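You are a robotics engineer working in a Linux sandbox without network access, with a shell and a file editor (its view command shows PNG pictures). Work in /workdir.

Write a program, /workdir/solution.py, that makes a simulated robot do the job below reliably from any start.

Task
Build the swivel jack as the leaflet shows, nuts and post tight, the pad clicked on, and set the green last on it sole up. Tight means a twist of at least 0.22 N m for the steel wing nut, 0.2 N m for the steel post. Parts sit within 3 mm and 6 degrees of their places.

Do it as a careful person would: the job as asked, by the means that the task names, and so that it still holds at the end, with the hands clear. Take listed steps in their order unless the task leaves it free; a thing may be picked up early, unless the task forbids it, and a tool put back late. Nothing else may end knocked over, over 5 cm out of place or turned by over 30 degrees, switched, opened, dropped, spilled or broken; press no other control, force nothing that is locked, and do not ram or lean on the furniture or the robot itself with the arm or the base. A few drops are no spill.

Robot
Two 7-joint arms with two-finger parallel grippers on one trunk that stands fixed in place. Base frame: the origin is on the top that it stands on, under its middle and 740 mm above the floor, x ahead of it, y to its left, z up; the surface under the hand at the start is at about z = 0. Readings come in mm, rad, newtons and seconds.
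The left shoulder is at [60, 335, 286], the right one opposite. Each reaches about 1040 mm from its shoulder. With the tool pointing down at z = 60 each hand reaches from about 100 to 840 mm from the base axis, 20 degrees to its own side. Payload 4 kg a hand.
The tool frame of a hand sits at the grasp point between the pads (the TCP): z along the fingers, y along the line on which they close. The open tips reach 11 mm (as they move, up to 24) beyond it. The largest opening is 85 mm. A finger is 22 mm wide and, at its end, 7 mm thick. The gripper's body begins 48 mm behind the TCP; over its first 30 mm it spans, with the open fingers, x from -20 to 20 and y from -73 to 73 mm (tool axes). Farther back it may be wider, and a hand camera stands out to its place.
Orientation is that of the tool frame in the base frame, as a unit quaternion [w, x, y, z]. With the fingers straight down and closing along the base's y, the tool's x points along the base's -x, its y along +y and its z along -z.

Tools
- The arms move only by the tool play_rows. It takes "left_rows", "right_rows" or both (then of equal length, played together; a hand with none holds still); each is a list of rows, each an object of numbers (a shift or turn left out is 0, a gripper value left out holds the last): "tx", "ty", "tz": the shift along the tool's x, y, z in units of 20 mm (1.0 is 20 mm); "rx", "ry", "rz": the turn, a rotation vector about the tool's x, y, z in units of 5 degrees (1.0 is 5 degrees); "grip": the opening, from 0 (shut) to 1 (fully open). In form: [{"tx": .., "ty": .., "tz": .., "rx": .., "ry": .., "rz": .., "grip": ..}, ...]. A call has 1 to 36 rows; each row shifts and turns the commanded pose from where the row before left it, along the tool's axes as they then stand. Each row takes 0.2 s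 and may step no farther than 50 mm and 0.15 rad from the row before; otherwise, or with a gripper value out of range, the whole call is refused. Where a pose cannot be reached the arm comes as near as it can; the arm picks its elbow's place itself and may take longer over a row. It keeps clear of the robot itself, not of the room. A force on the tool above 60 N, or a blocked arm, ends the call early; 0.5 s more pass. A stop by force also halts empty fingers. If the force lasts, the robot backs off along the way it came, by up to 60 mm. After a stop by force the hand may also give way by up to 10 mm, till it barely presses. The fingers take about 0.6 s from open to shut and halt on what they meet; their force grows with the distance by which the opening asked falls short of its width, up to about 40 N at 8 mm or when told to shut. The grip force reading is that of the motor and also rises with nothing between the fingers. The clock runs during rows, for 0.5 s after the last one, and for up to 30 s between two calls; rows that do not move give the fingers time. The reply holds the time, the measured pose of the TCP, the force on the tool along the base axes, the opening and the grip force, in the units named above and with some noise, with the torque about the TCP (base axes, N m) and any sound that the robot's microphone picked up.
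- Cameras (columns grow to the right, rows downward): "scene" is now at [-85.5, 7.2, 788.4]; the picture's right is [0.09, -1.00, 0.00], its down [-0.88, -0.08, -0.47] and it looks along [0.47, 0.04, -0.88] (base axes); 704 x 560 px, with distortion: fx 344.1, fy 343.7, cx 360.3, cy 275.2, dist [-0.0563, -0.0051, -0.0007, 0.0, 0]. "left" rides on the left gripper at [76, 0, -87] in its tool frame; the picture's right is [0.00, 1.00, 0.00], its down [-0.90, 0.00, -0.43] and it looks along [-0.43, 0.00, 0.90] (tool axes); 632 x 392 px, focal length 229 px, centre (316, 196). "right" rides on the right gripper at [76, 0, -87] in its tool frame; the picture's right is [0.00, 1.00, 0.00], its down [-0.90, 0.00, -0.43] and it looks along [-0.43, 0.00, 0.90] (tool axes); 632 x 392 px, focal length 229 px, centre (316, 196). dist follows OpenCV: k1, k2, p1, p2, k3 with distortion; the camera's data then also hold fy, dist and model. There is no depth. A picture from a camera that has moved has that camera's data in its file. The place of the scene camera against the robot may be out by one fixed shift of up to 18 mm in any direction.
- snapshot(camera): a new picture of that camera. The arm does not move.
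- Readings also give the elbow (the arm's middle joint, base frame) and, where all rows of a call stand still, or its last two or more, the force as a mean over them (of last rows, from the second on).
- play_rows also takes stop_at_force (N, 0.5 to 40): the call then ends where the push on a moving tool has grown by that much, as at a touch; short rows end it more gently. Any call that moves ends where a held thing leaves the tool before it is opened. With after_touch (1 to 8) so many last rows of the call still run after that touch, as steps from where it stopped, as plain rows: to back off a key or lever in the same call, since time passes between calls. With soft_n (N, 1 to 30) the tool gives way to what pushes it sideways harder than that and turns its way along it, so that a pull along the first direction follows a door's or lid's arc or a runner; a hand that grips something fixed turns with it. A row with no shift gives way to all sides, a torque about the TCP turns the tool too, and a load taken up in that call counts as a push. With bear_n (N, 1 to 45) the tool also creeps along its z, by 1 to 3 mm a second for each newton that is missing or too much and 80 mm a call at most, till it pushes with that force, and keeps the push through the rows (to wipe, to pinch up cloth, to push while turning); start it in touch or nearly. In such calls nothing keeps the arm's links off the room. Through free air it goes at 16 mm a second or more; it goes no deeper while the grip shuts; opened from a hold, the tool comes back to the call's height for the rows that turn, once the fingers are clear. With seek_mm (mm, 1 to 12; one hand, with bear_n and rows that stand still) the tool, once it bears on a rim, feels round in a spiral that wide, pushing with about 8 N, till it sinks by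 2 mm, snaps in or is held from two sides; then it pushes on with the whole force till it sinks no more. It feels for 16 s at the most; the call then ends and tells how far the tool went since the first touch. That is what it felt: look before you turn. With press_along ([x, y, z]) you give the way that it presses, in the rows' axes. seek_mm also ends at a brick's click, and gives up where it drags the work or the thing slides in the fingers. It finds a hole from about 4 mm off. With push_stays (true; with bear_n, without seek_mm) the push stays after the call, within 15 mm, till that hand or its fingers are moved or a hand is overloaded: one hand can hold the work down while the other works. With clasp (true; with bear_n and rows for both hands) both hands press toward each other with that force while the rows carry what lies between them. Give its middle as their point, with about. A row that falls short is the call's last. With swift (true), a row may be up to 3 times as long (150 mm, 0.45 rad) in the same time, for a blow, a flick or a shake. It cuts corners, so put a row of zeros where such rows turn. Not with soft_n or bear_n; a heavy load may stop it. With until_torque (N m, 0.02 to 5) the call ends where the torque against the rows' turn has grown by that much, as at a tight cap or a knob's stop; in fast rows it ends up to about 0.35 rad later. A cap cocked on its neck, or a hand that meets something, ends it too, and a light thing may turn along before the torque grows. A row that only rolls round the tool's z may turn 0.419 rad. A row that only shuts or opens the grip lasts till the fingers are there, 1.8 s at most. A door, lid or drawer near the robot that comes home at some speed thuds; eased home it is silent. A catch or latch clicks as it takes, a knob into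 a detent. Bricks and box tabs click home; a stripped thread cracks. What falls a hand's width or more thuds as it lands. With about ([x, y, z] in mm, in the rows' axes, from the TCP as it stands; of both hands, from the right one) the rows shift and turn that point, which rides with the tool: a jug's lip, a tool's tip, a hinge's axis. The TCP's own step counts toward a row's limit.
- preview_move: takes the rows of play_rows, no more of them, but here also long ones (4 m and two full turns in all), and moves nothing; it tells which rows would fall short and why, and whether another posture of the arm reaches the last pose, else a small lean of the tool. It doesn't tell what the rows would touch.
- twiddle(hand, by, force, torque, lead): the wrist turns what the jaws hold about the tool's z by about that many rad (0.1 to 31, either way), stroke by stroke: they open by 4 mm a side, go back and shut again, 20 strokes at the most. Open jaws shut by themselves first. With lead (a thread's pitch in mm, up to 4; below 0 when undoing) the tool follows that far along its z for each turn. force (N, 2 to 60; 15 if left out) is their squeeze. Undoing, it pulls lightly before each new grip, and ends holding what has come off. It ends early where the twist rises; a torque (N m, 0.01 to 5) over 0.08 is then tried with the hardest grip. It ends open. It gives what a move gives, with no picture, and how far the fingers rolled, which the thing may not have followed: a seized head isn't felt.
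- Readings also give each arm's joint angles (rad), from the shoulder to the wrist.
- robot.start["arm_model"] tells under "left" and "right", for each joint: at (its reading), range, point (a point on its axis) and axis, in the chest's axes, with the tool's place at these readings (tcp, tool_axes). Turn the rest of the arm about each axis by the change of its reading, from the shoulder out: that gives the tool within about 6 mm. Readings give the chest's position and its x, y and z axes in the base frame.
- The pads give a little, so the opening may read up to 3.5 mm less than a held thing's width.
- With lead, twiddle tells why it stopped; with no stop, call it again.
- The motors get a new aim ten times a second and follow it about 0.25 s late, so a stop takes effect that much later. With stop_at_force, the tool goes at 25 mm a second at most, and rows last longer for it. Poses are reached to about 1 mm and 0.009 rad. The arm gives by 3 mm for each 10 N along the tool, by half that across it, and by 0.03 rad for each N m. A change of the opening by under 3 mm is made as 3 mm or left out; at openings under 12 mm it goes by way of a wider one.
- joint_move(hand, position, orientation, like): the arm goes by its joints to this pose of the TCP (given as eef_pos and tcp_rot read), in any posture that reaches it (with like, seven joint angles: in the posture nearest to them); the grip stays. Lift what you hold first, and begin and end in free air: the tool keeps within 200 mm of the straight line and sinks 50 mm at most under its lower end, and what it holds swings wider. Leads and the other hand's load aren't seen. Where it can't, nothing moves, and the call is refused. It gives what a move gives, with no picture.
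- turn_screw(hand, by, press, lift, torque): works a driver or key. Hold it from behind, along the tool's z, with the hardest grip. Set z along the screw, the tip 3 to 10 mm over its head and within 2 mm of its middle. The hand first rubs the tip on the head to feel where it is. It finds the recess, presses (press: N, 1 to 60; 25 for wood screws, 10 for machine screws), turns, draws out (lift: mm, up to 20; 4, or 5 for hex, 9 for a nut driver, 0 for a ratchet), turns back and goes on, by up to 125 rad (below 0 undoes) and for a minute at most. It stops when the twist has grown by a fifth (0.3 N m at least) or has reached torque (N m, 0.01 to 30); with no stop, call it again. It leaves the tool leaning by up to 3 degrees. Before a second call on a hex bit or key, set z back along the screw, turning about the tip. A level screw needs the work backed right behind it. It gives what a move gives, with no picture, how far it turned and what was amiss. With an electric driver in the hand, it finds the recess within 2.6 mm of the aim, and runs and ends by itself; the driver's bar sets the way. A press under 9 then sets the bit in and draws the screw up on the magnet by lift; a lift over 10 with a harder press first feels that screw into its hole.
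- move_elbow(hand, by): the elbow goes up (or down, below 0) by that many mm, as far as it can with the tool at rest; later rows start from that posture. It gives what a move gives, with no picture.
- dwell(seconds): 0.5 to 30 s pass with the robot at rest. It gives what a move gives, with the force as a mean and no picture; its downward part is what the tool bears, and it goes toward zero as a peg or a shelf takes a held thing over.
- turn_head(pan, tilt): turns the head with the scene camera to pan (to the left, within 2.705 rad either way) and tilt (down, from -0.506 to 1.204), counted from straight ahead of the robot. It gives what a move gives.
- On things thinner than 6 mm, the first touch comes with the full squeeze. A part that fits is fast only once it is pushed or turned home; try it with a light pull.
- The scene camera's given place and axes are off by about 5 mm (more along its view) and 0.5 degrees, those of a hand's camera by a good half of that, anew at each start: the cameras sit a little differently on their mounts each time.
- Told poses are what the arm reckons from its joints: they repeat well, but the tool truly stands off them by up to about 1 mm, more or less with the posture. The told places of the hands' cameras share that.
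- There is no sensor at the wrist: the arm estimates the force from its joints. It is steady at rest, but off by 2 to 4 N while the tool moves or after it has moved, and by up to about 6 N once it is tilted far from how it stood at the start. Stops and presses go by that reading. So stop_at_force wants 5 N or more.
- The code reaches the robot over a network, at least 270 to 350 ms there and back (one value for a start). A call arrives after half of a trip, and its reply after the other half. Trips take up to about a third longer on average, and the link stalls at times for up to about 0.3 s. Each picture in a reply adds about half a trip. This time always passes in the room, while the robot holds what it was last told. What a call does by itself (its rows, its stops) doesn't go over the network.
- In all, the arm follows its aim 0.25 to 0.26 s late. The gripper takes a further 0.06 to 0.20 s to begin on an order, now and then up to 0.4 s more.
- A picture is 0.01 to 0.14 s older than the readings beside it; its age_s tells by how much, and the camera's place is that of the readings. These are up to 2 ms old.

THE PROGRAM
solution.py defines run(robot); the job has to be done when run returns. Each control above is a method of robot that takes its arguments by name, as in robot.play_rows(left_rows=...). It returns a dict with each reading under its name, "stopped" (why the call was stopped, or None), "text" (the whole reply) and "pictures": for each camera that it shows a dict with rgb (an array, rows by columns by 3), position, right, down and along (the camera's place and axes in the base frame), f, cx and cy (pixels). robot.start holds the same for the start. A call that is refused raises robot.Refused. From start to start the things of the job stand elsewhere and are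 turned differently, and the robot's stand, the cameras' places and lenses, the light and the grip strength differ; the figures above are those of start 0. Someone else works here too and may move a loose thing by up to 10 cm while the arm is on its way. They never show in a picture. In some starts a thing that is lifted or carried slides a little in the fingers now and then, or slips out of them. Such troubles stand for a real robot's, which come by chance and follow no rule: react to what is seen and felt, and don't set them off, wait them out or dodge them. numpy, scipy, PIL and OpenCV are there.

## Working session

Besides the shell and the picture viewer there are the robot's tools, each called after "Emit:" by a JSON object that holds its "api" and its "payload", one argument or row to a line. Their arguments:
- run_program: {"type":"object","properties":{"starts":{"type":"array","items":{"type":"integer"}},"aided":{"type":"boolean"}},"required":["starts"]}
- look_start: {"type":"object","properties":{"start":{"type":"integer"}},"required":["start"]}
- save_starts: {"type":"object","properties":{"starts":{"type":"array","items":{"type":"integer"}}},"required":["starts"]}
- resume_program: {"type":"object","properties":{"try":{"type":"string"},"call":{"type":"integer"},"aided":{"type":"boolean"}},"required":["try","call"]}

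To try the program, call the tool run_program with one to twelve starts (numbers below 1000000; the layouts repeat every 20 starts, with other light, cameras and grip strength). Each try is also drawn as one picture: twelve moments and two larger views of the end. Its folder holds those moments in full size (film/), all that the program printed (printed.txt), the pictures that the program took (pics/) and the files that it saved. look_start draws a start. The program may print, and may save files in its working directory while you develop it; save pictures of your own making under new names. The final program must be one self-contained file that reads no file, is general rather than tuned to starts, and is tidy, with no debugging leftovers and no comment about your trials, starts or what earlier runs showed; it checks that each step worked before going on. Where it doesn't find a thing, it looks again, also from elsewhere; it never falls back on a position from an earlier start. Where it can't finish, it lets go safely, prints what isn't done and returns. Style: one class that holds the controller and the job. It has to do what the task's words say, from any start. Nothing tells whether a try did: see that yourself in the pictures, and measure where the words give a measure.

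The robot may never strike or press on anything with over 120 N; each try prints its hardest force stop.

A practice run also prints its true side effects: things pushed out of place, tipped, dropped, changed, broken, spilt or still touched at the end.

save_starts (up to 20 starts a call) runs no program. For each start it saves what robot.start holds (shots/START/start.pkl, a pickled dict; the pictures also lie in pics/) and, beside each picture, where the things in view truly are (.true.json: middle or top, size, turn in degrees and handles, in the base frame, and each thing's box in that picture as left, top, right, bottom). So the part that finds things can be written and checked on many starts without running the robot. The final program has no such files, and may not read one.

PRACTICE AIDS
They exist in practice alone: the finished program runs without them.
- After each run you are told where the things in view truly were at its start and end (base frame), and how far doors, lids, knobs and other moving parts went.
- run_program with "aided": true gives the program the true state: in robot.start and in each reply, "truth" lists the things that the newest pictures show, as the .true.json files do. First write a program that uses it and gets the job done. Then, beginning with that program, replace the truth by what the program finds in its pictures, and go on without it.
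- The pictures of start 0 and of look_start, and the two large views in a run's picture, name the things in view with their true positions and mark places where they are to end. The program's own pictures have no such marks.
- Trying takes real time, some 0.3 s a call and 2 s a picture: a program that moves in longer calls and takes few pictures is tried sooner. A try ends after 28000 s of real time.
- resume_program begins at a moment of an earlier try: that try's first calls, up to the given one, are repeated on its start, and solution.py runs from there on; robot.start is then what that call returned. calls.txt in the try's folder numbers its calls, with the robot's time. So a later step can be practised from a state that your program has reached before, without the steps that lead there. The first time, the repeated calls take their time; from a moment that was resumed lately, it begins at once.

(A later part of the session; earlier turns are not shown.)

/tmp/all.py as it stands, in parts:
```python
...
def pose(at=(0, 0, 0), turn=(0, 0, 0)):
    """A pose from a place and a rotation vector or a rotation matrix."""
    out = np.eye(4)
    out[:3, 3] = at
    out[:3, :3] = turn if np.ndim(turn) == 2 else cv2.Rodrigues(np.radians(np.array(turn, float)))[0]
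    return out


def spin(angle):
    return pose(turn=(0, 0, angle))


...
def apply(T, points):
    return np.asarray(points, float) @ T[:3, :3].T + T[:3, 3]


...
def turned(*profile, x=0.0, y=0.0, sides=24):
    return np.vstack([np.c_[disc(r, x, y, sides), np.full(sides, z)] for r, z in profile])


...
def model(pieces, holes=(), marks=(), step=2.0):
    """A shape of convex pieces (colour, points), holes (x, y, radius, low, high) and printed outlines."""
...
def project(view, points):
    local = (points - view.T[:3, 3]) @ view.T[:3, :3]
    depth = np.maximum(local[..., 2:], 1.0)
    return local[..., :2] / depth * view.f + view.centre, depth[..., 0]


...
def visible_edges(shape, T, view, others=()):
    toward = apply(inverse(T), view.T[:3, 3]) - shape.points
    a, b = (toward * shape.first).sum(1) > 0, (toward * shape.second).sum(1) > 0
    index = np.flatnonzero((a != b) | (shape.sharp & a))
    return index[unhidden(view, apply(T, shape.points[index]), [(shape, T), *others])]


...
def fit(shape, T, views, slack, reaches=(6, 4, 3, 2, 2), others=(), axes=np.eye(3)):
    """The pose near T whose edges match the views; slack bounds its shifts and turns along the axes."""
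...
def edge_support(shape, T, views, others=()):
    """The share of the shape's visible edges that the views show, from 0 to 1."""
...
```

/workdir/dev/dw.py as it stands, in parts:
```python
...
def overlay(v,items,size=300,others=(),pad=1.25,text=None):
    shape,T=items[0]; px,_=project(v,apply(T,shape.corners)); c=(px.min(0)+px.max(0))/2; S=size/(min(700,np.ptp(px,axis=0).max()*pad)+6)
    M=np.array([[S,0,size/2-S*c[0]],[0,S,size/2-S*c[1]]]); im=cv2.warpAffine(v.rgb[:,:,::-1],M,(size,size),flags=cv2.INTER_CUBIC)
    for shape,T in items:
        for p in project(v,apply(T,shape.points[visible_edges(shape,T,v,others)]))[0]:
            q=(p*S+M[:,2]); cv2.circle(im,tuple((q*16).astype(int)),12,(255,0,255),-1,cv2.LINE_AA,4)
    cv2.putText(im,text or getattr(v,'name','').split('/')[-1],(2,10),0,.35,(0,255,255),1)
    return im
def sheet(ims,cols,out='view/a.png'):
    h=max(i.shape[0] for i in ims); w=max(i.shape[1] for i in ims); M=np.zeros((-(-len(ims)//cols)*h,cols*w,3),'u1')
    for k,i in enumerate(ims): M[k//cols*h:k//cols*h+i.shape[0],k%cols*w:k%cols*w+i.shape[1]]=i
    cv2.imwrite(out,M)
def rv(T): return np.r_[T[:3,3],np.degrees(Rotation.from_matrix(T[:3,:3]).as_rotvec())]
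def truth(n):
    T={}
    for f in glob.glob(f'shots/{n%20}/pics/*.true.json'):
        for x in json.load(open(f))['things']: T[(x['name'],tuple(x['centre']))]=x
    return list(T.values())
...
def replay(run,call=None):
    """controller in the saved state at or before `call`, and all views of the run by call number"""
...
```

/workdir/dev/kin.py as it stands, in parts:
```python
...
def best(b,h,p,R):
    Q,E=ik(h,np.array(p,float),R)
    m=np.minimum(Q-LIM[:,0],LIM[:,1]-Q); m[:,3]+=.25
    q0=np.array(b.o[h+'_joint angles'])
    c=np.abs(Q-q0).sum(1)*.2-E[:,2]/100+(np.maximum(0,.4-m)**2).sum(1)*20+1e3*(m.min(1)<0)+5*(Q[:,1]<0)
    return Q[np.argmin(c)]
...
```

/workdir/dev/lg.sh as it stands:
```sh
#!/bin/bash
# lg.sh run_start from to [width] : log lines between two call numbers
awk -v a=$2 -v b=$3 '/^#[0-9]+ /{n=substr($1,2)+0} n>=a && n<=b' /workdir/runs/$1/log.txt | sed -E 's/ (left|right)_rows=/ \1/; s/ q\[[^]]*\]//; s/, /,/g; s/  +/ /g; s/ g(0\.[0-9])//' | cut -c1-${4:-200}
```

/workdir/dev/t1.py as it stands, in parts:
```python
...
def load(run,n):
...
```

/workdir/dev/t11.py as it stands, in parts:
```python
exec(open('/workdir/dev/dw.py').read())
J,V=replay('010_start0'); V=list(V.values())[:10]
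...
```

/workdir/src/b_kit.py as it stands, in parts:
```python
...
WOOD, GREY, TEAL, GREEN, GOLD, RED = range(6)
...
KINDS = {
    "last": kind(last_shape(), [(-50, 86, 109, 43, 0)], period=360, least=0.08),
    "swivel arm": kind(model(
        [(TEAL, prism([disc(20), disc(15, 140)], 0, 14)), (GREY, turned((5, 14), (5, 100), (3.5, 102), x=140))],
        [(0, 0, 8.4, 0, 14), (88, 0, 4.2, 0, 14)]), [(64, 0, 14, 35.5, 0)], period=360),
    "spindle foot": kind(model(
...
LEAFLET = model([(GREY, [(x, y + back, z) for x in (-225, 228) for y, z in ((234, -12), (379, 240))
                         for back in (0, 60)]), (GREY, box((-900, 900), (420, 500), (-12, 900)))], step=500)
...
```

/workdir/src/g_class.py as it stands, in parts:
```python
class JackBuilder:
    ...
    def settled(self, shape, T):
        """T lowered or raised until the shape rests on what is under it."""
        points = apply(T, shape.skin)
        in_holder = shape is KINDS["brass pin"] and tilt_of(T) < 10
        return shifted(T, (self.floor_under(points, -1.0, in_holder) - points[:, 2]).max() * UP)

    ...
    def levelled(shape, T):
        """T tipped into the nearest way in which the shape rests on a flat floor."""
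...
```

```bash
cd /workdir && grep -E "=====|FAILED" runs/012_start8/log.txt; dev/lg.sh 012_start8 106 165 260
```

```text
===== survey  done at call 37 t 64.1
===== fit_part index block done at call 51 t 98.2
===== fit_part spindle foot done at call 65 t 122.9
===== fit_part bearing ring done at call 95 t 188.6
===== fit_part swivel arm done at call 109 t 218.6
===== fit_part collar done at call 124 t 251.2
FAILED the index pin was not found
#106 t215 c0 left12 stop_at_force=9 p[250.7,119.2,74.2] F[1.5,-1.0,4.2] M[-0.02,0.41,0.08] w35.9 g41.0 
 lower left [250.2 119.5 73. 126.7 127.5 -0.4] 31 -0.70 9 -> 1.18 
 slide_in left . [250.2 119.5 73. 126.7 127.5 -0.4] -> True 
#107 t217 c0 left1 p[250.7,119.4,74.5] F[1.7,-2.4,2.7] M[0.18,0.26,0.02] w45.6 
#108 t219 c0 left4 p[250.3,119.7,147.9] F[-0.9,1.1,1.0] M[-0.46,0.06,-0.05] w45.6 
#109 c0 pic24
 refit -> None bed [ 0. -0.1 0.1] yaw-0.02 sup0.48 swivel arm [-0.8 0. -0.8] yaw-0.12 sup0.31
 seated <swivel arm [250.6 182.1 47.9 -0. -0. -90. ] s0.38> left [251. 182.4 47.8 -0. -0. -89.9] -> True 
 fit_part swivel arm . -> <swivel arm [250.6 182.1 47.9 -0. -0. -90. ] s0.38> 
===== fit_part swivel arm done at call 109 t 218.6
#111 t225 c0 left18 p[148.5,-76.9,217.2] F[2.1,-0.1,2.2] M[-0.02,0.44,-0.03] w85.1 
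#112 c0 pic25
 confirm <wing nut [ 185.9 -161.5 20.7 5.8 -124.6 -124.6] s0.44> . -> False by [0. 0. 0.]
 confirm <wing nut [113.2 -6.2 8.6 80.8 47.1 47.1] s0.43> . -> True by [-0.1 0.1 -0. ]
 confirm <collar [159.5 -75.6 7.5 -0.9 -30.6 0.3] s0.47> . -> True by [ 0. 0. -0.1]
 spot -> None <wing nut [ 181.9 -161.7 20.7 1.8 -126.5 -126.5] s0.21>
 approach <collar [159.5 -75.6 7.5 -0.9 -30.6 0.3] s0.47> . -> <plan left c1.8 at[148.3 -76.1 31.6] lean12 slant19 open50> 
#113 t234 c0 left36 stop_at_force=9 p[148.5,-74.7,45.3] F[1.3,-0.7,3.4] M[0.21,0.2,0.07] w50.4 
#114 t235 c0 left3 stop_at_force=9 p[148.1,-74.4,30.9] F[1.5,0.1,2.3] M[-0.06,0.33,0.09] w50.4 
#115 t237 c0 left1 p[148.2,-74.3,31.2] F[1.4,0.2,2.4] M[-0.04,0.33,0.09] w31.9 g41.7 
#116 t238 c0 left3 p[148.2,-73.6,71.3] F[0.4,0.2,0.8] M[0.02,0.08,-0.13] w31.9 g41.6 
 take <collar [159.5 -75.6 7.5 -0.9 -30.6 0.3] s0.47> <plan left c1.8 at[148.3 -76.1 31.6] lean12 slant19 open50> -> True 
#118 t243 c0 left15 p[252.7,183.3,145.0] F[1.3,-0.8,-0.2] M[0.01,0.07,0.02] w31.9 g41.7 
#119 c0 pic26
 regard left . -> None moved [-0.3 1.3 0.1] turn [ 0. 0.3 -0. ] sup 0.44
 refit -> None bed [-0.6 0.8 -0.3] yaw-0.18 sup0.41 spindle foot [-0.6 0.9 -0.3] yaw0.08 sup0.21
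 aim left . [ 251.1 182.3 61.9 -0. 0. -179.9] -> [ 253. 183.8 87.6 -175.8 23.4 19. ] 
#120 t245 c0 left4 p[253.3,184.1,106.9] F[-0.7,-2.1,0.5] M[0.16,-0.14,0.0] w31.9 g41.7 
#121 t248 c0 left9 stop_at_force=9 p[253.1,183.2,90.3] F[-1.3,-1.3,0.9] M[-0.23,-0.14,-0.12] w31.9 g42.2 stopped in row 9 (left hand): FORCE
 lower left [ 253. 183.8 87.6 -175.8 23.4 19. ] 17 -0.70 9 -> 2.72 
 slide_in left . [ 253. 183.8 87.6 -175.8 23.4 19. ] -> True 
#122 t250 c0 left1 p[252.6,184.2,90.0] F[-1.5,-0.3,0.0] M[-0.2,-0.16,-0.1] w40.9 
#123 t251 c0 left4 p[253.7,184.4,151.8] F[0.8,1.4,1.1] M[-0.4,0.06,-0.25] w40.9 
#124 c0 pic27
 refit -> None bed [ 0. -0.2 0.2] yaw-0.09 sup0.43 collar [-0.6 0.9 -2.5] yaw-0.12 sup0.27
 seated <collar [249.9 183.4 61.8 -0. -0. 179.8] s0.47> left [250.5 183.2 61.6 -0. -0. 179.8] -> True 
 fit_part collar . -> <collar [249.9 183.4 61.8 -0. -0. 179.8] s0.47> 
===== fit_part collar done at call 124 t 251.2
 approach <index pin [ 396.4 29. 21.2 120.8 12.9 -120.8] s0.56> . -> None 
#126 t256 c0 left11 p[344.4,11.7,108.2] F[1.7,-0.3,2.9] M[-0.01,0.3,0.28] w85.1 
#127 c0 pic28
 confirm <index pin [ 395.7 29.2 21.7 119.2 12.7 -122.7] s0.49> . -> True by [-0.7 0.1 0.5]
 spot -> None <last [450.6 505.8 12.1 -0. 0. 62.3] s0.22>
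 approach <index pin [ 395.7 29.2 21.7 119.2 12.7 -122.7] s0.49> . -> <plan left c6.6 at[344. 12.4 44.3] lean50 slant41 open36> 
#128 t261 c0 left14 stop_at_force=9 p[343.5,12.8,43.2] F[-0.2,0.8,5.0] M[-0.18,0.18,-0.23] w35.5 
#129 t262 c0 left1 p[343.4,12.7,43.4] F[-0.4,0.8,5.0] M[-0.21,0.22,-0.23] w17.7 g41.9 
#130 t264 c0 left3 p[343.2,12.8,83.3] F[0.0,0.5,1.5] M[-0.03,-0.14,-0.18] w17.7 g42.1 
 take <index pin [ 395.7 29.2 21.7 119.2 12.7 -122.7] s0.49> <plan left c6.6 at[344. 12.4 44.3] lean50 slant41 open36> -> True 
#132 t269 c0 left22 p[426.1,280.1,106.8] F[5.2,0.8,0.7] M[-0.1,0.37,-0.34] w17.7 g41.7 
 aim left . [ 415.9 261.8 12.1 -0. -0. -105. ] -> [426.2 279.6 67.1 125. 72.1 -58.3] 
#133 t271 c0 left3 p[425.8,279.7,72.9] F[4.0,2.0,0.9] M[-0.13,0.39,-0.29] w17.7 g41.8 
#134 t273 c0 left7 stop_at_force=6 p[426.3,280.0,68.2] F[3.8,2.0,5.4] M[0.09,0.2,-0.22] w17.7 g41.5 
 lower left [426.2 279.6 67.1 125. 72.1 -58.3] 4 0.00 6 -> 1.07 
 set_down left . [426.2 279.6 67.1 125. 72.1 -58.3] -> True 
#135 t274 c0 left1 p[426.4,280.1,67.0] F[4.3,1.2,2.3] M[0.07,0.22,-0.34] w26.4 
#136 t276 c0 left3 p[425.8,278.6,112.0] F[3.0,0.4,0.8] M[0.02,0.25,-0.4] w26.4 
#138 t279 c0 left7 p[416.4,262.4,138.2] F[2.7,0.5,2.1] M[-0.22,0.38,0.01] w85.1 
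#139 c0 pic29
 confirm <index pin [ 412.6 262.1 12.1 -0. -0. -109.8] s0.42> . -> True by [-3.2 0. -1.1]
 approach <index pin [ 412.6 262.1 12.1 -0. -0. -109.8] s0.42> . -> <plan left c0.6 at[412.6 262.1 72.4] lean0 slant0 open36> 
#140 t284 c0 left15 stop_at_force=9 p[412.9,262.1,71.4] F[0.3,0.6,2.9] M[-0.2,-0.01,-0.09] w36.5 
#141 t286 c0 left1 p[412.9,262.0,71.4] F[0.5,0.7,2.9] M[-0.21,0.02,-0.09] w18.1 g41.5 
#142 t287 c0 left3 p[412.5,262.4,112.3] F[0.6,-2.2,-0.1] M[0.19,0.18,-0.21] w18.1 g41.7 
 take <index pin [ 412.6 262.1 12.1 -0. -0. -109.8] s0.42> <plan left c0.6 at[412.6 262.1 72.4] lean0 slant0 open36> -> True 
#144 t290 c0 left6 p[250.6,95.2,160.6] F[2.1,-0.2,0.2] M[-0.03,0.39,-0.06] w18.1 g41.7 
#145 c0 pic30
 regard left . -> None moved [-0.3 1.1 0. ] turn [-0. -0.4 -0. ] sup 0.40
 refit -> None bed [ 0.3 -0.3 0.1] yaw0.24 sup0.44 swivel arm [-0.4 -0.3 0.1] yaw0.16 sup0.24
 aim left . [249.9 94.7 31.8 -0. 0. -0.2] -> [ 248.8 94.9 91.2 -156. -89.3 -0.5] 
#146 t293 c0 left4 p[249.7,94.8,124.5] F[1.7,-1.5,1.2] M[0.07,0.25,0.03] w18.1 g42.1 
#147 t296 c0 left12 stop_at_force=9 p[249.3,94.9,109.1] F[1.4,-0.5,3.5] M[0.11,0.08,0.04] w17.7 g41.7 stopped in row 10 (left hand): FORCE
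 lower left [ 248.8 94.9 91.2 -156. -89.3 -0.5] 30 -0.70 9 -> 17.88 
 slide_in left . [ 248.8 94.9 91.2 -156. -89.3 -0.5] -> True 
#148 t298 c0 left1 p[248.0,94.4,108.6] F[1.9,-0.6,2.5] M[0.04,0.18,0.07] w27.6 
#149 t300 c0 left4 p[247.5,95.6,184.0] F[1.0,-1.8,2.1] M[0.27,0.26,-0.09] w27.6 
#150 c0 pic31
 refit -> None bed [-0.3 0. 0.1] yaw0.01 sup0.51 index pin [ -0.5 0. -17.8] yaw0.01 sup0.10
 seated <index pin [249.5 94.3 32. -0. 0. -0.4] s0.42> left [249.8 94.3 31.9 -0. 0. -0.4] -> False 
#152 t303 c0 left1 p[249.7,94.0,156.6] F[0.3,-1.0,2.8] M[-0.04,0.07,0.01] w85.1 
#153 c0 pic32
 confirm <index pin [249.5 94.3 32. -0. 0. -0.4] s0.42> . -> False by [0. 0. 0.]
 approach <index pin [249.5 94.3 32. -0. 0. -0.4] s0.42> . -> None 
#155 t308 c0 left12 p[398.9,560.9,288.7] F[1.5,-2.0,0.4] M[0.26,0.11,-0.07] w85.1 
#157 t313 c0 right17 p[195.9,137.6,199.3] F[-0.9,0.0,-0.6] M[-0.07,0.06,0.09] w85.1 
#158 c0 pic33
#160 t318 c0 right13 p[237.9,84.2,213.9] F[-1.5,2.7,-0.7] M[-0.53,0.03,0.27] w85.1 
#161 c0 pic34
#163 t323 c0 right15 p[218.5,55.9,153.2] F[1.8,-0.4,0.6] M[0.02,0.45,0.09] w85.1 
#164 c0 pic35
```

```bash
cd /workdir && dev/lg.sh 012_start1 66 111 260 | grep -vE "^#[0-9]+ t[0-9]+ c[0-9]+ (left|right)[0-9]+ p.*w85" | head -70; echo; dev/lg.sh 012_start4 102 125 260 | head -40
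```

```text
#66 t116 c0 left1 p[202.1,283.4,60.2] F[-1.5,-2.9,1.1] M[0.33,-0.08,-0.12] w30.8 
#67 t118 c0 left4 p[202.5,282.7,120.2] F[-1.4,-1.3,-1.5] M[0.21,0.01,-0.01] w30.8 
#68 c0 pic18
 refit -> None bed [ 0.1 -0.2 0. ] yaw-0.01 sup0.54 washer [-0.2 -1. -3.5] yaw-0.07 sup0.24
 seated <washer [199.9 283. 31.8 0. -0. -0.1] s0.50> left [200. 283.2 31.8 0. -0. -0.1] -> True 
 fit_part washer . -> <washer [199.9 283. 31.8 0. -0. -0.1] s0.50> 
===== fit_part washer done at call 68 t 117.9
 approach <wing nut [309.6 9.1 22.7 93.1 -0. 0. ] s0.33> . -> None 
#70 t122 c0 left14 p[309.8,-15.3,100.9] F[-1.3,0.7,2.1] M[-0.42,0.33,-0.08] w84.6 
#71 c0 pic19
 confirm <swivel arm [419.4 147.4 10.9 -0.2 0.6 92.6] s0.36> . -> True by [-0.1 -0.2 -0. ]
 confirm <spacer [252.5 -52.5 10.3 0.4 -0. -6.8] s0.44> . -> True by [-1. -1.4 -1.7]
 confirm <post [255.1 17.9 10.6 1.4 1.4 -3.6] s0.35> . -> True by [-1.5 0.1 -1.4]
 confirm <sleeve [404.8 -22.7 12.1 -0. 0. 8.7] s0.40> . -> False by [0. 0. 0.]
 confirm <wing nut [309.6 9.1 22.7 93.1 -0. 0. ] s0.33> . -> False by [0. 0. 0.]
 approach <wing nut [309.6 9.1 22.7 93.1 -0. 0. ] s0.33> . -> None 
 approach <wing nut [ 283.3 -157.4 20.6 87.2 26. 26. ] s0.22> . -> None 
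 approach <wing nut [ 283.3 -157.4 20.6 87.2 26. 26. ] s0.22> . -> None 
#73 t127 c0 left10 p[293.2,-171.9,99.9] F[-2.7,-0.2,2.0] M[0.05,-0.18,0.05] w84.6 
#74 c0 pic20
 confirm <index pin [ 365.9 -137.2 21.1 30. 86.2 -28.7] s0.26> . -> True by [ 2.8 -0.8 -0. ]
 confirm <wing nut [ 281.8 -160.1 19. 86.9 9.6 32.6] s0.21> . -> True by [-1.5 -2.6 -1.6]
 approach <wing nut [ 281.8 -160.1 19. 86.9 9.6 32.6] s0.21> . -> <plan left c0.8 at[ 289.8 -176.1 35.6] lean90 slant4 open56> 
#75 t132 c0 left15 stop_at_force=9 p[289.3,-175.3,35.7] F[0.5,-1.0,1.3] M[0.21,0.18,0.1] w56.2 
#76 t133 c0 left1 p[289.6,-175.1,36.0] F[0.2,-0.8,1.9] M[0.15,0.27,0.02] w36.7 g42.5 
#77 t134 c0 left3 p[289.6,-175.1,76.1] F[0.0,0.5,-0.7] M[-0.21,0.02,-0.09] w36.7 g42.4 
 take <wing nut [ 281.8 -160.1 19. 86.9 9.6 32.6] s0.21> <plan left c0.8 at[ 289.8 -176.1 35.6] lean90 slant4 open56> -> True 
#79 t136 c0 left5 p[358.9,-5.0,76.2] F[-1.7,-2.9,1.0] M[0.4,-0.24,-0.11] w36.7 g42.6 
 aim left . [350.3 10.6 20.6 87.8 23.5 23.5] -> [ 359.3 -5.1 36. -155.9 90. 0. ] 
#80 t138 c0 left3 p[359.5,-4.9,43.1] F[-0.2,-0.8,0.5] M[0.12,0.13,0.1] w36.7 g42.9 
#81 t140 c0 left6 stop_at_force=6 p[359.9,-4.7,36.3] F[-1.3,-0.7,0.8] M[0.06,0.03,0.22] w36.7 g43.4 
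 lower left [ 359.3 -5.1 36. -155.9 90. 0. ] 4 1.00 6 -> 0.29 
 set_down left . [ 359.3 -5.1 36. -155.9 90. 0. ] -> True 
#82 t141 c0 left1 p[359.9,-4.8,36.4] F[-0.5,-0.7,0.8] M[0.06,0.14,0.11] w46.4 
#83 t142 c0 left3 p[360.4,-4.6,82.3] F[-0.7,-0.8,0.7] M[-0.04,-0.06,-0.04] w46.4 
 approach <wing nut [350.9 11. 20.8 87.6 23.4 23.4] s0.21> . -> None 
#86 c0 pic21
 confirm <wing nut [350.9 11. 20.8 87.6 23.4 23.4] s0.21> . -> False by [0. 0. 0.]
 spot -> None <brass pin [437.3 13.3 35.1 -61.1 74.2 61.1] s0.43> <sleeve [-121.9 140.9 11.1 -51.9 78.7 51.9] s0.25> <wing nut [348.2 5.8 20.6 83.2 40.5 40.5] s0.16> <wing nut [412.2 59.8 20.6 72.2 -64.6 -64.6] s0.16>
 approach <wing nut [350.9 11. 20.8 87.6 23.4 23.4] s0.21> . -> None 
 approach <wing nut [412.2 59.8 20.6 72.2 -64.6 -64.6] s0.16> . -> None 
#89 c0 pic22
 confirm <brass pin [437.3 13.3 35.1 -61.1 74.2 61.1] s0.43> . -> False by [0. 0. 0.]
 confirm <wing nut [412.2 59.8 20.6 72.2 -64.6 -64.6] s0.16> . -> False by [0. 0. 0.]
 approach <wing nut [412.2 59.8 20.6 72.2 -64.6 -64.6] s0.16> . -> None 
 approach <wing nut [348.2 5.8 20.6 83.2 40.5 40.5] s0.16> . -> None 
#94 c0 pic23
 confirm <swivel arm [419.4 147.4 10.9 -0.2 0.6 92.6] s0.36> . -> False by [0. 0. 0.]
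 confirm <wing nut [348.2 5.8 20.6 83.2 40.5 40.5] s0.16> . -> False by [0. 0. 0.]
 spot -> None <swivel arm [418.2 148.4 12. -0. 0. 93. ] s0.36> <brass pin [438.4 23.4 12. 0. -0. -81.8] s0.31> <wing nut [364.9 48.9 20.6 84.4 -36.8 -36.8] s0.17>
 approach <wing nut [348.2 5.8 20.6 83.2 40.5 40.5] s0.16> . -> None 
 approach <wing nut [364.9 48.9 20.6 84.4 -36.8 -36.8] s0.17> . -> None 
#99 c0 pic24
 confirm <swivel arm [419.1 147.7 12.1 -0. 0. 92.6] s0.35> . -> True by [ 0.8 -0.7 0.1]
 confirm <wing nut [364.9 48.9 20.6 84.4 -36.8 -36.8] s0.17> . -> False by [0. 0. 0.]
 spot -> None <wing nut [351.3 12.4 20.6 88.4 19.8 19.8] s0.29>
 approach <wing nut [364.9 48.9 20.6 84.4 -36.8 -36.8] s0.17> . -> None 
 approach <wing nut [351.3 12.4 20.6 88.4 19.8 19.8] s0.29> . -> None 
#104 c0 pic25
 confirm <wing nut [351.8 11.7 19.1 81.4 5.4 37.5] s0.23> . -> True by [ 0.4 -0.7 -1.5]
 spot -> None <wing nut [-96.9 217.5 8.6 42. 100.7 100.7] s0.22>
 approach <wing nut [351.8 11.7 19.1 81.4 5.4 37.5] s0.23> . -> <plan right c3.7 at[362.8 -10.5 36.9] lean43 slant37 open56> 
#105 t188 c0 right14 stop_at_force=9 p[362.6,-11.9,62.3] F[-2.4,-2.1,2.5] M[0.38,-0.22,-0.13] w56.6 stopped in row 11 (right hand): FORCE
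#106 t191 c0 right3 p[362.1,-10.9,121.2] F[-1.0,-2.0,-1.0] M[0.33,0.11,-0.14] w56.2 
 take <wing nut [351.8 11.7 19.1 81.4 5.4 37.5] s0.23> <plan right c3.7 at[362.8 -10.5 36.9] lean43 slant37 open56> -> False 
 approach <wing nut [351.8 11.7 19.1 81.4 5.4 37.5] s0.23> . -> None 
#109 c0 pic26
 confirm <wing nut [351.7 11.7 19.1 81.4 5.9 37.7] s0.23> . -> True by [-0.1 -0. 0.1]
 approach <wing nut [351.7 11.7 19.1 81.4 5.9 37.7] s0.23> . -> <plan right c3.7 at[362.9 -10.4 36.9] lean43 slant37 open56> 
#110 t196 c0 right14 stop_at_force=9 p[362.8,-9.7,60.2] F[-0.6,0.6,0.0] M[0.04,0.05,-0.03] w56.6 stopped in row 12 (right hand): FORCE

#102 c0 pic22
 refit -> None bed [ 0.1 -0. 0.1] yaw-0.01 sup0.59 swivel arm [ 0.1 -0.3 -2.3] yaw0.24 sup0.46
 seated <swivel arm [251.9 232.5 47.9 -0. -0. -89.6] s0.42> left [251.6 232.7 47.8 -0. -0. -89.9] -> True 
 fit_part swivel arm . -> <swivel arm [251.9 232.5 47.9 -0. -0. -89.6] s0.42> 
===== fit_part swivel arm done at call 102 t 185.7
 approach <sleeve [501.1 -79.7 11.1 0.9 90. -0.9] s0.46> . -> None 
 approach <sleeve [501.1 -79.7 11.1 0.9 90. -0.9] s0.46> . -> None 
 approach <sleeve [501.1 -79.7 11.1 0.9 90. -0.9] s0.46> . -> None 
#104 t192 c0 left10 p[400.8,560.6,288.7] F[0.8,0.2,0.7] M[-0.07,0.08,-0.02] w45.7 
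#106 t196 c0 right13 p[478.6,-38.5,152.2] F[-1.2,-1.5,-0.8] M[0.12,-0.29,0.12] w85.3 
#107 c0 pic23
 spot -> None <sleeve [501.2 -79.4 11.1 0.9 90. -0.9] s0.48>
 approach <sleeve [501.2 -79.4 11.1 0.9 90. -0.9] s0.48> . -> None 
 approach <sleeve [501.2 -79.4 11.1 0.9 90. -0.9] s0.48> . -> None 
 approach <sleeve [501.2 -79.4 11.1 0.9 90. -0.9] s0.48> . -> None 
#109 t201 c0 right1 p[478.8,-36.0,152.0] F[-0.7,-1.2,-1.6] M[0.05,-0.28,0.1] w85.3 
#110 c0 pic24
 spot -> None <sleeve [501. -79.5 11.1 0.7 90. -0.7] s0.49>
 approach <sleeve [501. -79.5 11.1 0.7 90. -0.7] s0.49> . -> None 
 approach <sleeve [501. -79.5 11.1 0.7 90. -0.7] s0.49> . -> None 
 approach <sleeve [501. -79.5 11.1 0.7 90. -0.7] s0.49> . -> None 
#112 t204 c0 right1 p[478.8,-36.1,151.9] F[-0.6,-1.4,-1.6] M[0.07,-0.26,0.12] w85.3 
#113 c0 pic25
 spot -> None <sleeve [501. -79.6 11.1 0.7 90. -0.7] s0.50>
 approach <sleeve [501. -79.6 11.1 0.7 90. -0.7] s0.50> . -> None 
 approach <sleeve [501. -79.6 11.1 0.7 90. -0.7] s0.50> . -> None 
 approach <sleeve [501. -79.6 11.1 0.7 90. -0.7] s0.50> . -> None 
#115 t208 c0 right1 p[478.8,-36.1,151.9] F[-0.7,-1.4,-1.6] M[0.07,-0.28,0.11] w85.3 
#116 c0 pic26
 spot -> None <sleeve [501.1 -79.5 11.1 0.8 90. -0.8] s0.48>
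 approach <sleeve [501.1 -79.5 11.1 0.8 90. -0.8] s0.48> . -> None 
 approach <sleeve [501.1 -79.5 11.1 0.8 90. -0.8] s0.48> . -> None 
 approach <sleeve [501.1 -79.5 11.1 0.8 90. -0.8] s0.48> . -> None 
#118 t212 c0 right1 p[478.8,-36.1,151.9] F[-0.7,-1.3,-1.6] M[0.07,-0.29,0.11] w85.3 
#119 c0 pic27
 spot -> None <sleeve [501. -79.5 11.1 0.8 90. -0.8] s0.49>
 approach <sleeve [501. -79.5 11.1 0.8 90. -0.8] s0.49> . -> None 
 approach <sleeve [501. -79.5 11.1 0.8 90. -0.8] s0.49> . -> None 
 approach <sleeve [501. -79.5 11.1 0.8 90. -0.8] s0.49> . -> None 
#121 t216 c0 right1 p[478.8,-36.1,151.9] F[-0.7,-1.4,-1.5] M[0.08,-0.29,0.12] w85.3 
```

```bash
cd /workdir && cat > dev/t12.py <<'EOF'
exec(open('/workdir/dev/dw.py').read())
S=KINDS['wing nut']
h=ConvexHull(S.corners)
com=np.array([0,0,8.0])
for eq,s in zip(h.equations,h.simplices):
    if abs(eq[2])<0.5 and eq[1]<0 and eq[0]>0:
        P=h.points[s]; a=np.linalg.norm(np.cross(P[1]-P[0],P[2]-P[0]))/2
        if a>15: print(eq.round(3),round(a),'h com',-(eq[:3]@com+eq[3]))
ims=[]
for run,items in (('012_start1',[(71,(309.6,9.1,22.7,93.1,0,0)),(74,(281.8,-160.1,19,86.9,9.6,32.6)),(86,(351.8,11.7,19.1,81.4,5.4,37.5)),(99,(351.8,11.7,19.1,81.4,5.4,37.5)),(104,(351.8,11.7,19.1,81.4,5.4,37.5))]),('012_start3',[(51,(227.2,-157.3,20.5,65.7,74.6,74.6)),(51,(227.1,-87.2,20.5,89.4,11.8,11.8))]),('012_start8',[(112,(185.9,-161.5,20.7,5.8,-124.6,-124.6)),(112,(113.2,-6.2,8.6,80.8,47.1,47.1))])):
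    J,V=replay(run)
    for c,p in items:
        T=pose(p[:3],p[3:]); ims.append(overlay(V[c],[(S,T)],300,pad=1.8))
sheet(ims,5)
EOF
rm -f view/a.png; python3 dev/t12.py
```

```text
[ 0.6 -0.8 -0.3 -8.1] 25 h com 10.477109238600946
[  0.1  -0.9   0.3 -10.2] 31 h com 7.740482087623652
[ 0.3 -1.   0.1 -8.5] 88 h com 7.707389304706529
[ 0.3 -0.9  0.  -8.5] 44 h com 8.224378369227779
[ 0.6 -0.8 -0.3 -8.1] 17 h com 10.411891604302372
[ 0.4 -0.9 -0.  -8.5] 17 h com 8.6933603682423
```

View /workdir/view/a.png

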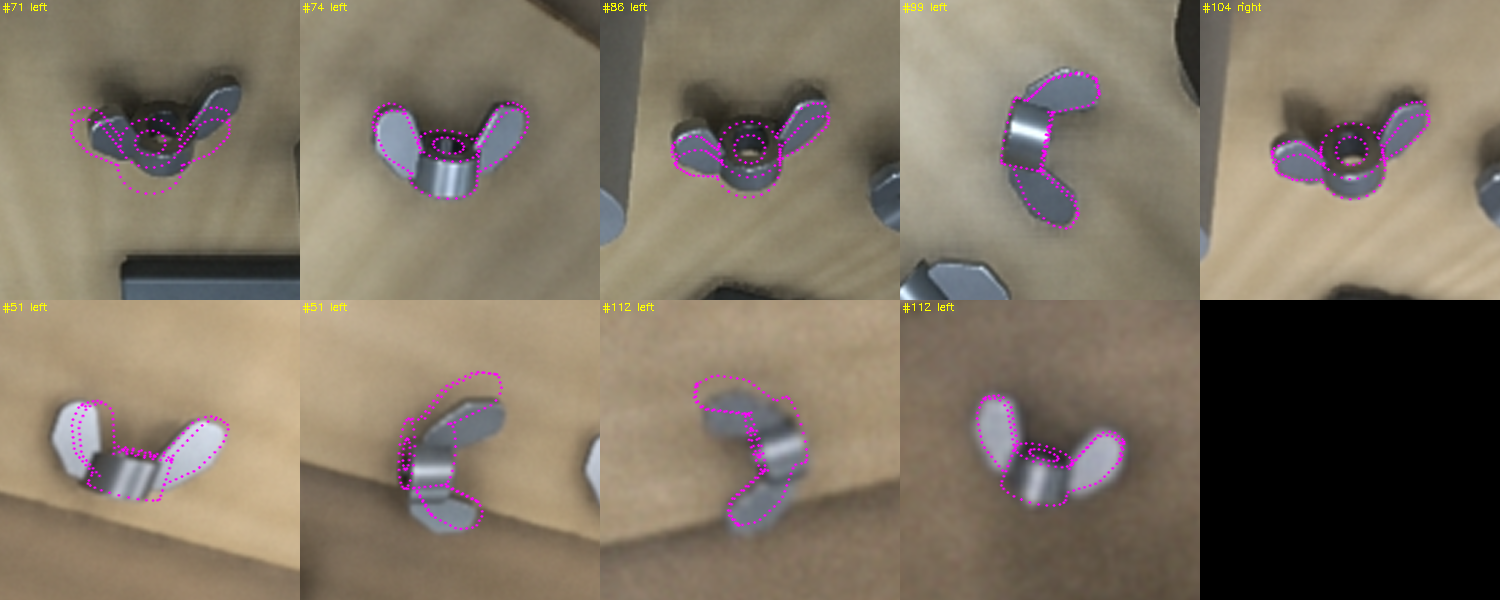

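```bash
cd /workdir && dev/lg.sh 012_start0 66 140 170 | grep -E "pic|wing nut" | head -40; cat > dev/t13.py <<'EOF'
exec(open('/workdir/dev/dw.py').read())
S=KINDS['wing nut']
sets=[]
for run,items in (('012_start1',[((71,),(309.6,9.1,22.7,93.1,0,0)),((74,),(281.8,-160.1,19,86.9,9.6,32.6)),((86,99,104),(351.8,11.7,19.1,81.4,5.4,37.5))]),('012_start3',[((51,),(227.2,-157.3,20.5,65.7,74.6,74.6)),((51,),(227.1,-87.2,20.5,89.4,11.8,11.8))]),('012_start8',[((112,),(185.9,-161.5,20.7,5.8,-124.6,-124.6))])):
    J,V=replay(run)
    for cs,p in items:
        T0=pose(p[:3],p[3:]); vs=[V[c] for c in cs]; best=[]
        T0=J.levelled(S,T0)
        for roll in (-20,0,20):
          for dx in (-4,0,4):
           for dz in (-3,3):
            T=J.settled(S,T0@pose((dx,0,dz))@spin(roll))
            T=fit(S,T,vs,(9,9,.1,.1,.1,20),(8,6,4,3)); T=fit(S,T,vs,(3,3,.5,5,5,5),(3,2,2))
            best.append((edge_support(S,T,vs),T))
        s,T=max(best,key=lambda b:b[0]); print(run,cs,round(s,2),rv(T),'up in nut',T[2,:3]); sets.append((vs,T))
pickle.dump(sets,open('/tmp/nutsets.pkl','wb'))
sheet([overlay(v,[(S,T)],370,pad=1.3) for vs,T in sets for v in vs],4)
EOF
rm -f view/a.png; python3 dev/t13.py
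```

```text
#67 c0 pic17
 confirm <wing nut [ 352. -338.3 20.7 51.3 -91.8 -91.8] s0.32> . -> True by [1.1 2.5 0. ]
 approach <wing nut [ 352. -338.3 20.7 51.3 -91.8 -91.8] s0.32> . -> <plan left c4.4 at[ 327.3 -323.1 34.4] lean36 slant54 open56> 
 take <wing nut [ 352. -338.3 20.7 51.3 -91.8 -91.8] s0.32> <plan left c4.4 at[ 327.3 -323.1 34.4] lean36 slant54 open56> -> False 
 approach <wing nut [ 183.8 -111.9 20.7 1.9 126.4 126.4] s0.41> . -> None 
#76 c0 pic18
 confirm <wing nut [ 183.8 -111.9 20.7 1.9 126.4 126.4] s0.41> . -> False by [0. 0. 0.]
 spot -> None <wing nut [ 513.1 -587.3 8.6 5.9 -124.5 -124.5] s0.25>
 approach <wing nut [ 183.8 -111.9 20.7 1.9 126.4 126.4] s0.41> . -> None 
 approach <wing nut [ 352. -338.3 20.7 51.3 -91.8 -91.8] s0.32> . -> None 
#81 c0 pic19
 confirm <wing nut [ 352. -338.3 20.7 51.3 -91.8 -91.8] s0.32> . -> False by [0. 0. 0.]
 spot -> None <wing nut [ 366.1 -333.5 20.7 49.4 -93.8 -93.8] s0.20>
 approach <wing nut [ 352. -338.3 20.7 51.3 -91.8 -91.8] s0.32> . -> None 
 approach <wing nut [ 513.1 -587.3 8.6 5.9 -124.5 -124.5] s0.25> . -> None 
#86 c0 pic20
 confirm <wing nut [ 513.1 -587.3 8.6 5.9 -124.5 -124.5] s0.25> . -> False by [0. 0. 0.]
 approach <wing nut [ 513.1 -587.3 8.6 5.9 -124.5 -124.5] s0.25> . -> None 
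 approach <wing nut [ 366.1 -333.5 20.7 49.4 -93.8 -93.8] s0.20> . -> None 
#91 c0 pic21
 confirm <wing nut [ 366. -333.6 22.3 29.2 -101.7 -81.1] s0.25> . -> True by [-0.1 -0.1 1.6]
 approach <wing nut [ 366. -333.6 22.3 29.2 -101.7 -81.1] s0.25> . -> <plan left c4.8 at[ 345.3 -317.1 35.1] lean43 slant51 open56> 
 take <wing nut [ 366. -333.6 22.3 29.2 -101.7 -81.1] s0.25> <plan left c4.8 at[ 345.3 -317.1 35.1] lean43 slant51 open56> -> True 
#103 c0 pic22
 confirm <wing nut [384.6 3.1 12.4 -0.1 0.2 150. ] s0.25> . -> False by [0. 0. 0.]
 spot -> None <wing nut [385.4 5.4 12.1 0. -0. -7.1] s0.30>
 approach <wing nut [384.6 3.1 12.4 -0.1 0.2 150. ] s0.25> . -> None 
#106 c0 pic23
 confirm <wing nut [385.6 5.2 12.1 0. -0. -7.5] s0.30> . -> True by [ 0.2 -0.2 -0. ]
 approach <wing nut [385.6 5.2 12.1 0. -0. -7.5] s0.30> . -> <plan left c1.5 at[385.6 5.2 41.9] lean0 slant0 open56> 
 take <wing nut [385.6 5.2 12.1 0. -0. -7.5] s0.30> <plan left c1.5 at[385.6 5.2 41.9] lean0 slant0 open56> -> True 
#127 c0 pic24
 confirm <wing nut [385.4 4.7 12.1 0. -0. -7.8] s0.28> . -> True by [-0.2 -0.1 -0.6]
 approach <wing nut [385.4 4.7 12.1 0. -0. -7.8] s0.28> . -> <plan left c1.5 at[385.4 4.7 41.9] lean0 slant0 open56> 
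 take <wing nut [385.4 4.7 12.1 0. -0. -7.8] s0.28> <plan left c1.5 at[385.4 4.7 41.9] lean0 slant0 open56> -> True 
012_start1 (71,) 0.34 [306.6   4.4  20.4  88.  -16.7  13.4] up in nut [0.3 0.9 0. ]
012_start1 (74,) 0.4 [ 281.9 -160.2   20.4   90.4    6.9   34.4] up in nut [0.3 1.  0. ]
012_start1 (86, 99, 104) 0.3 [351.6  11.6  19.5  87.7   7.2  36.8] up in nut [0.3 0.9 0.1]
012_start3 (51,) 0.35 [ 225.5 -154.4   21.3   52.6   85.7   58.2] up in nut [-0.3  0.9 -0.1]
012_start3 (51,) 0.31 [222.8 -88.6  20.3  90.1  -4.9  29. ] up in nut [0.4 0.9 0. ]
012_start8 (112,) 0.28 [ 182.  -161.8   20.9  -24.8  119.   118. ] up in nut [-0.3  0.9 -0. ]
```

View /workdir/view/a.png

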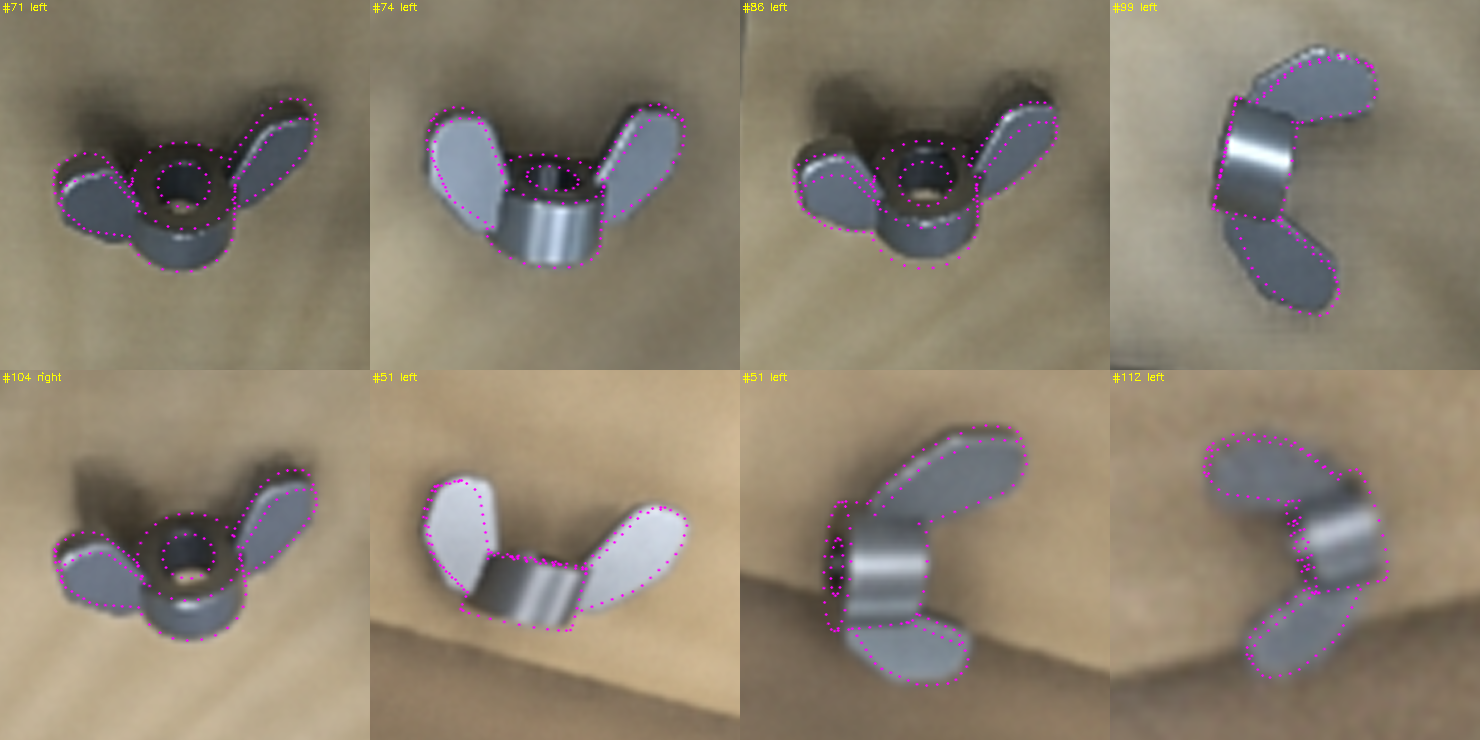

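```bash
cd /workdir && cat > dev/t14.py <<'EOF'
exec(open('/workdir/dev/dw.py').read())
sets=pickle.load(open('/tmp/nutsets.pkl','rb'))
J,V=replay('012_start0')
S=KINDS['wing nut']
sets.append(([V[103],V[106]],pose((385.6,5.2,12.1),(0,0,-7.5))))
sets.append(([V[91]],pose((366,-333.6,21),(29.2,-101.7,-81.1))))
def mk(p):
    W=[(7,p[3]),(p[4],p[3]),(p[5],p[6]),(p[7],p[8]),(p[9],p[10]),(p[11],p[12]),(7,p[13])]
    return model([(GREY,turned((p[0],0),(p[1],p[2])))]+[(GREY,[(s*x,y,z) for x,z in W for y in (-p[14],p[14])]) for s in(-1,1)],[(0,0,p[15],0,p[2])],step=1.0)
p=np.array([8.3,7.7,10,2,10.5,18,9,19,17,17,20.7,13,20.5,10,1.75,3.8])
def sc(p,refit=False):
    M=mk(p); tot=0
    for i,(vs,T) in enumerate(sets):
        if refit: T=fit(M,T,vs,(2,2,.4,4,4,4),(3,2,2)); sets[i]=(vs,T)
        tot+=edge_support(M,T,vs)*len(vs)**.5
    return tot/sum(len(v)**.5 for v,_ in sets)
for it,d in enumerate((1,.7,.5,.4,.3)):
    b=sc(p,True)
    for k in range(len(p)):
        for s in (d,-d):
            while True:
                q=p.copy(); q[k]+=s*(.5 if k in(0,1,14,15) else 1); v=sc(q)
                if v>b+1e-4: p,b=q,v
                else: break
    print(it,round(b,3),p.round(1).tolist())
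M=mk(p)
for vs,T in sets: print(rv(T),np.round(T[2,:3],2).tolist(),round(edge_support(M,T,vs),2), 'low',apply(T,M.corners)[:,2].min().round(1))
sheet([overlay(v,[(M,T)],370,pad=1.3) for vs,T in sets for v in vs],4)
EOF
rm -f view/a.png; time python3 dev/t14.py
```

```text
0 0.377 [8.3, 8.2, 10.0, 2.0, 10.5, 18.0, 10.0, 19.0, 17.0, 17.0, 20.7, 11.0, 20.5, 11.0, 1.8, 4.3]
1 0.397 [8.3, 8.2, 10.0, 2.0, 10.5, 18.0, 10.0, 19.0, 17.0, 17.0, 20.7, 11.0, 20.5, 11.7, 1.8, 4.3]
2 0.402 [8.3, 8.2, 10.0, 2.0, 10.5, 18.0, 10.0, 19.0, 17.5, 16.0, 20.7, 11.0, 20.5, 11.7, 1.8, 4.0]
3 0.411 [8.1, 8.2, 9.6, 2.4, 11.3, 18.0, 10.4, 19.0, 17.5, 16.4, 20.7, 11.0, 20.5, 11.7, 1.8, 4.2]
4 0.417 [8.1, 8.2, 9.6, 2.4, 11.3, 18.0, 10.4, 19.0, 17.5, 16.4, 20.7, 11.0, 20.5, 11.7, 1.8, 4.2]
[306.5   4.7  20.6  89.9 -15.3  13.8] [0.32, 0.95, -0.02] 0.48 low 12.2
[ 282.1 -160.4   20.4   90.8    8.2   35.1] [0.29, 0.96, 0.01] 0.52 low 12.2
[351.2  12.   19.7  93.2   8.8  37.5] [0.32, 0.95, -0.02] 0.35 low 11.2
[ 226.  -154.7   20.5   51.3   83.1   59.1] [-0.34, 0.94, -0.03] 0.46 low 11.9
[223.1 -88.5  20.4  90.7  -3.9  29. ] [0.36, 0.93, 0.01] 0.38 low 12.1
[ 182.  -161.7   21.2  -23.4  122.   116.9] [-0.3, 0.95, -0.05] 0.34 low 12.5
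[385.5   5.3  12.    0.3  -0.2  -7.8] [0.0, 0.01, 1.0] 0.46 low 12.0
[ 366.  -333.8   20.9   32.9 -100.3  -82.3] [0.28, 0.96, -0.05] 0.38 low 12.1
real	0m6.480s
user	0m5.075s
sys	0m0.159s
```

View /workdir/view/a.png

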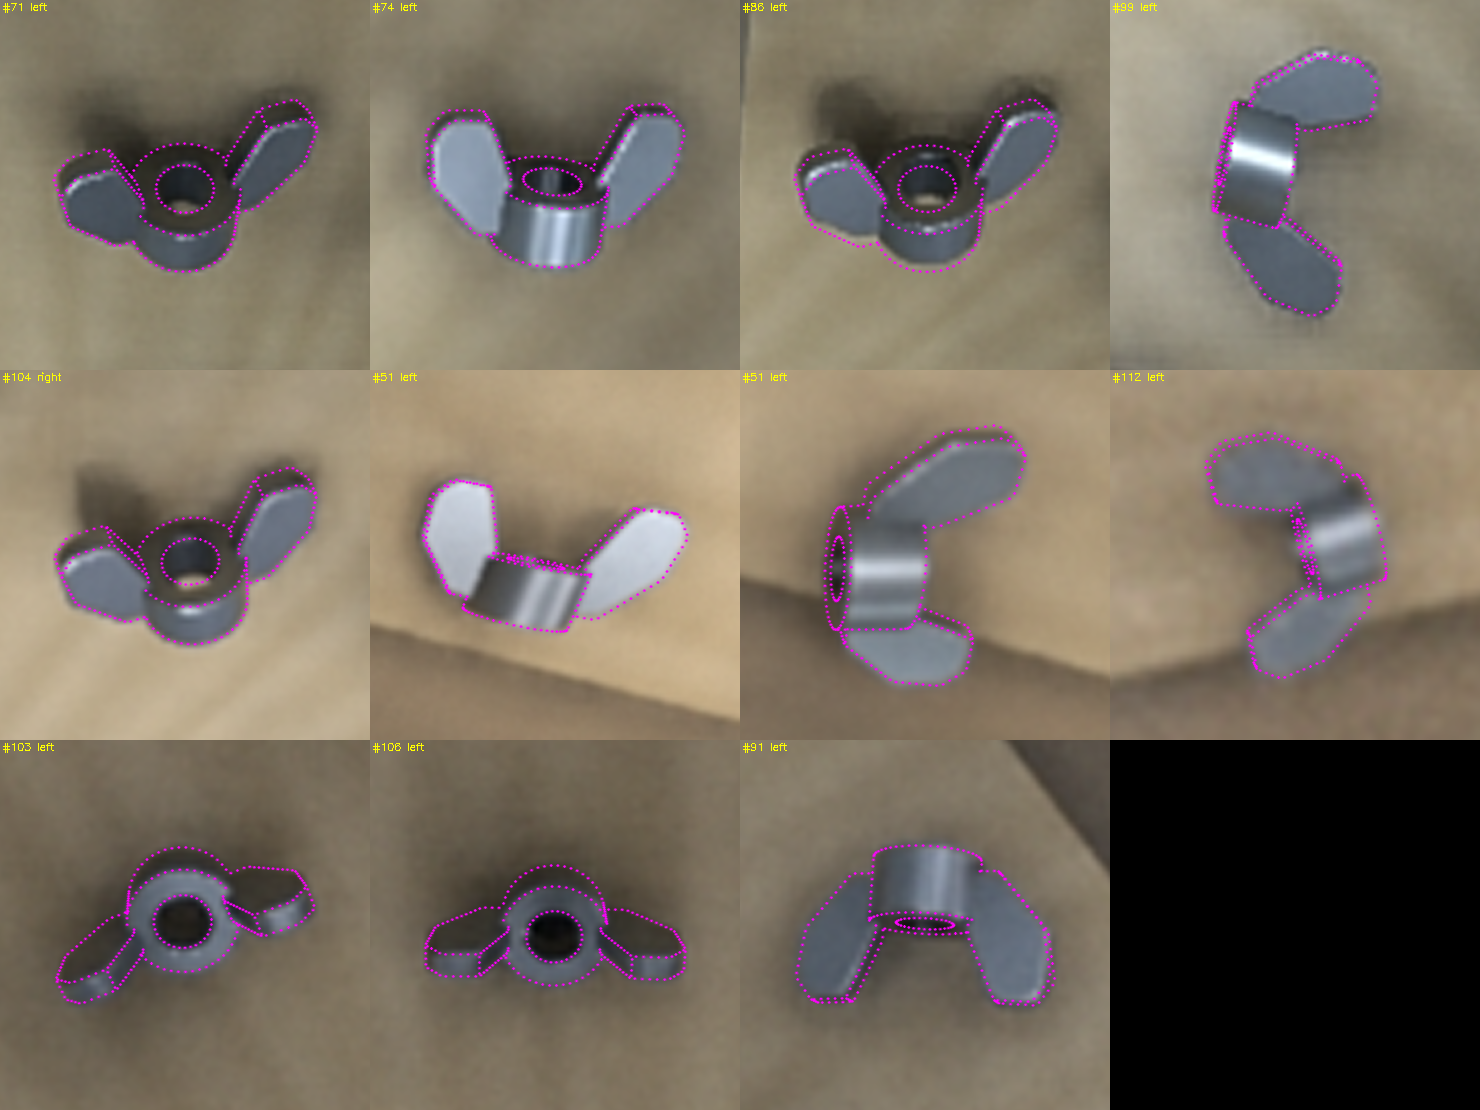

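```bash
cd /workdir && cat > dev/t15.py <<'EOF'
exec(open('/workdir/dev/dw.py').read())
J,V=replay('012_start4',102)
def full(v,J,extra=()):
    im=v.rgb[:,:,::-1].copy()
    for shape,T in [(t.shape,t.T) for t in J.things]+list(extra):
        for p in project(v,apply(T,shape.points[visible_edges(shape,T,v)]))[0]: cv2.circle(im,tuple((p*16).astype(int)),8,(255,0,255),-1,cv2.LINE_AA,4)
    cv2.putText(im,v.name,(2,12),0,.5,(0,255,255),1); return im
L=model([(GREY,LEAFLET.solids[0].corners)],step=4)
ims=[full(V[107],J,[(L,J.fixtures[-1][1])]),full(V[sorted(V)[0]],J,[(L,J.fixtures[-1][1])])]
J,V=replay('012_start1',68)
ims+=[full(V[c],J) for c in (71,94,104,109)]
sheet(ims,2)
for n in (3,4): print([ (t['centre'],t['tilt']) for t in truth(n) if 'sleeve' in t['name']])
EOF
rm -f view/a.png; python3 dev/t15.py
```

```text
[([472.0, -351.0, 10.0], 90)]
[([530.0, -80.0, 10.0], 90)]
```

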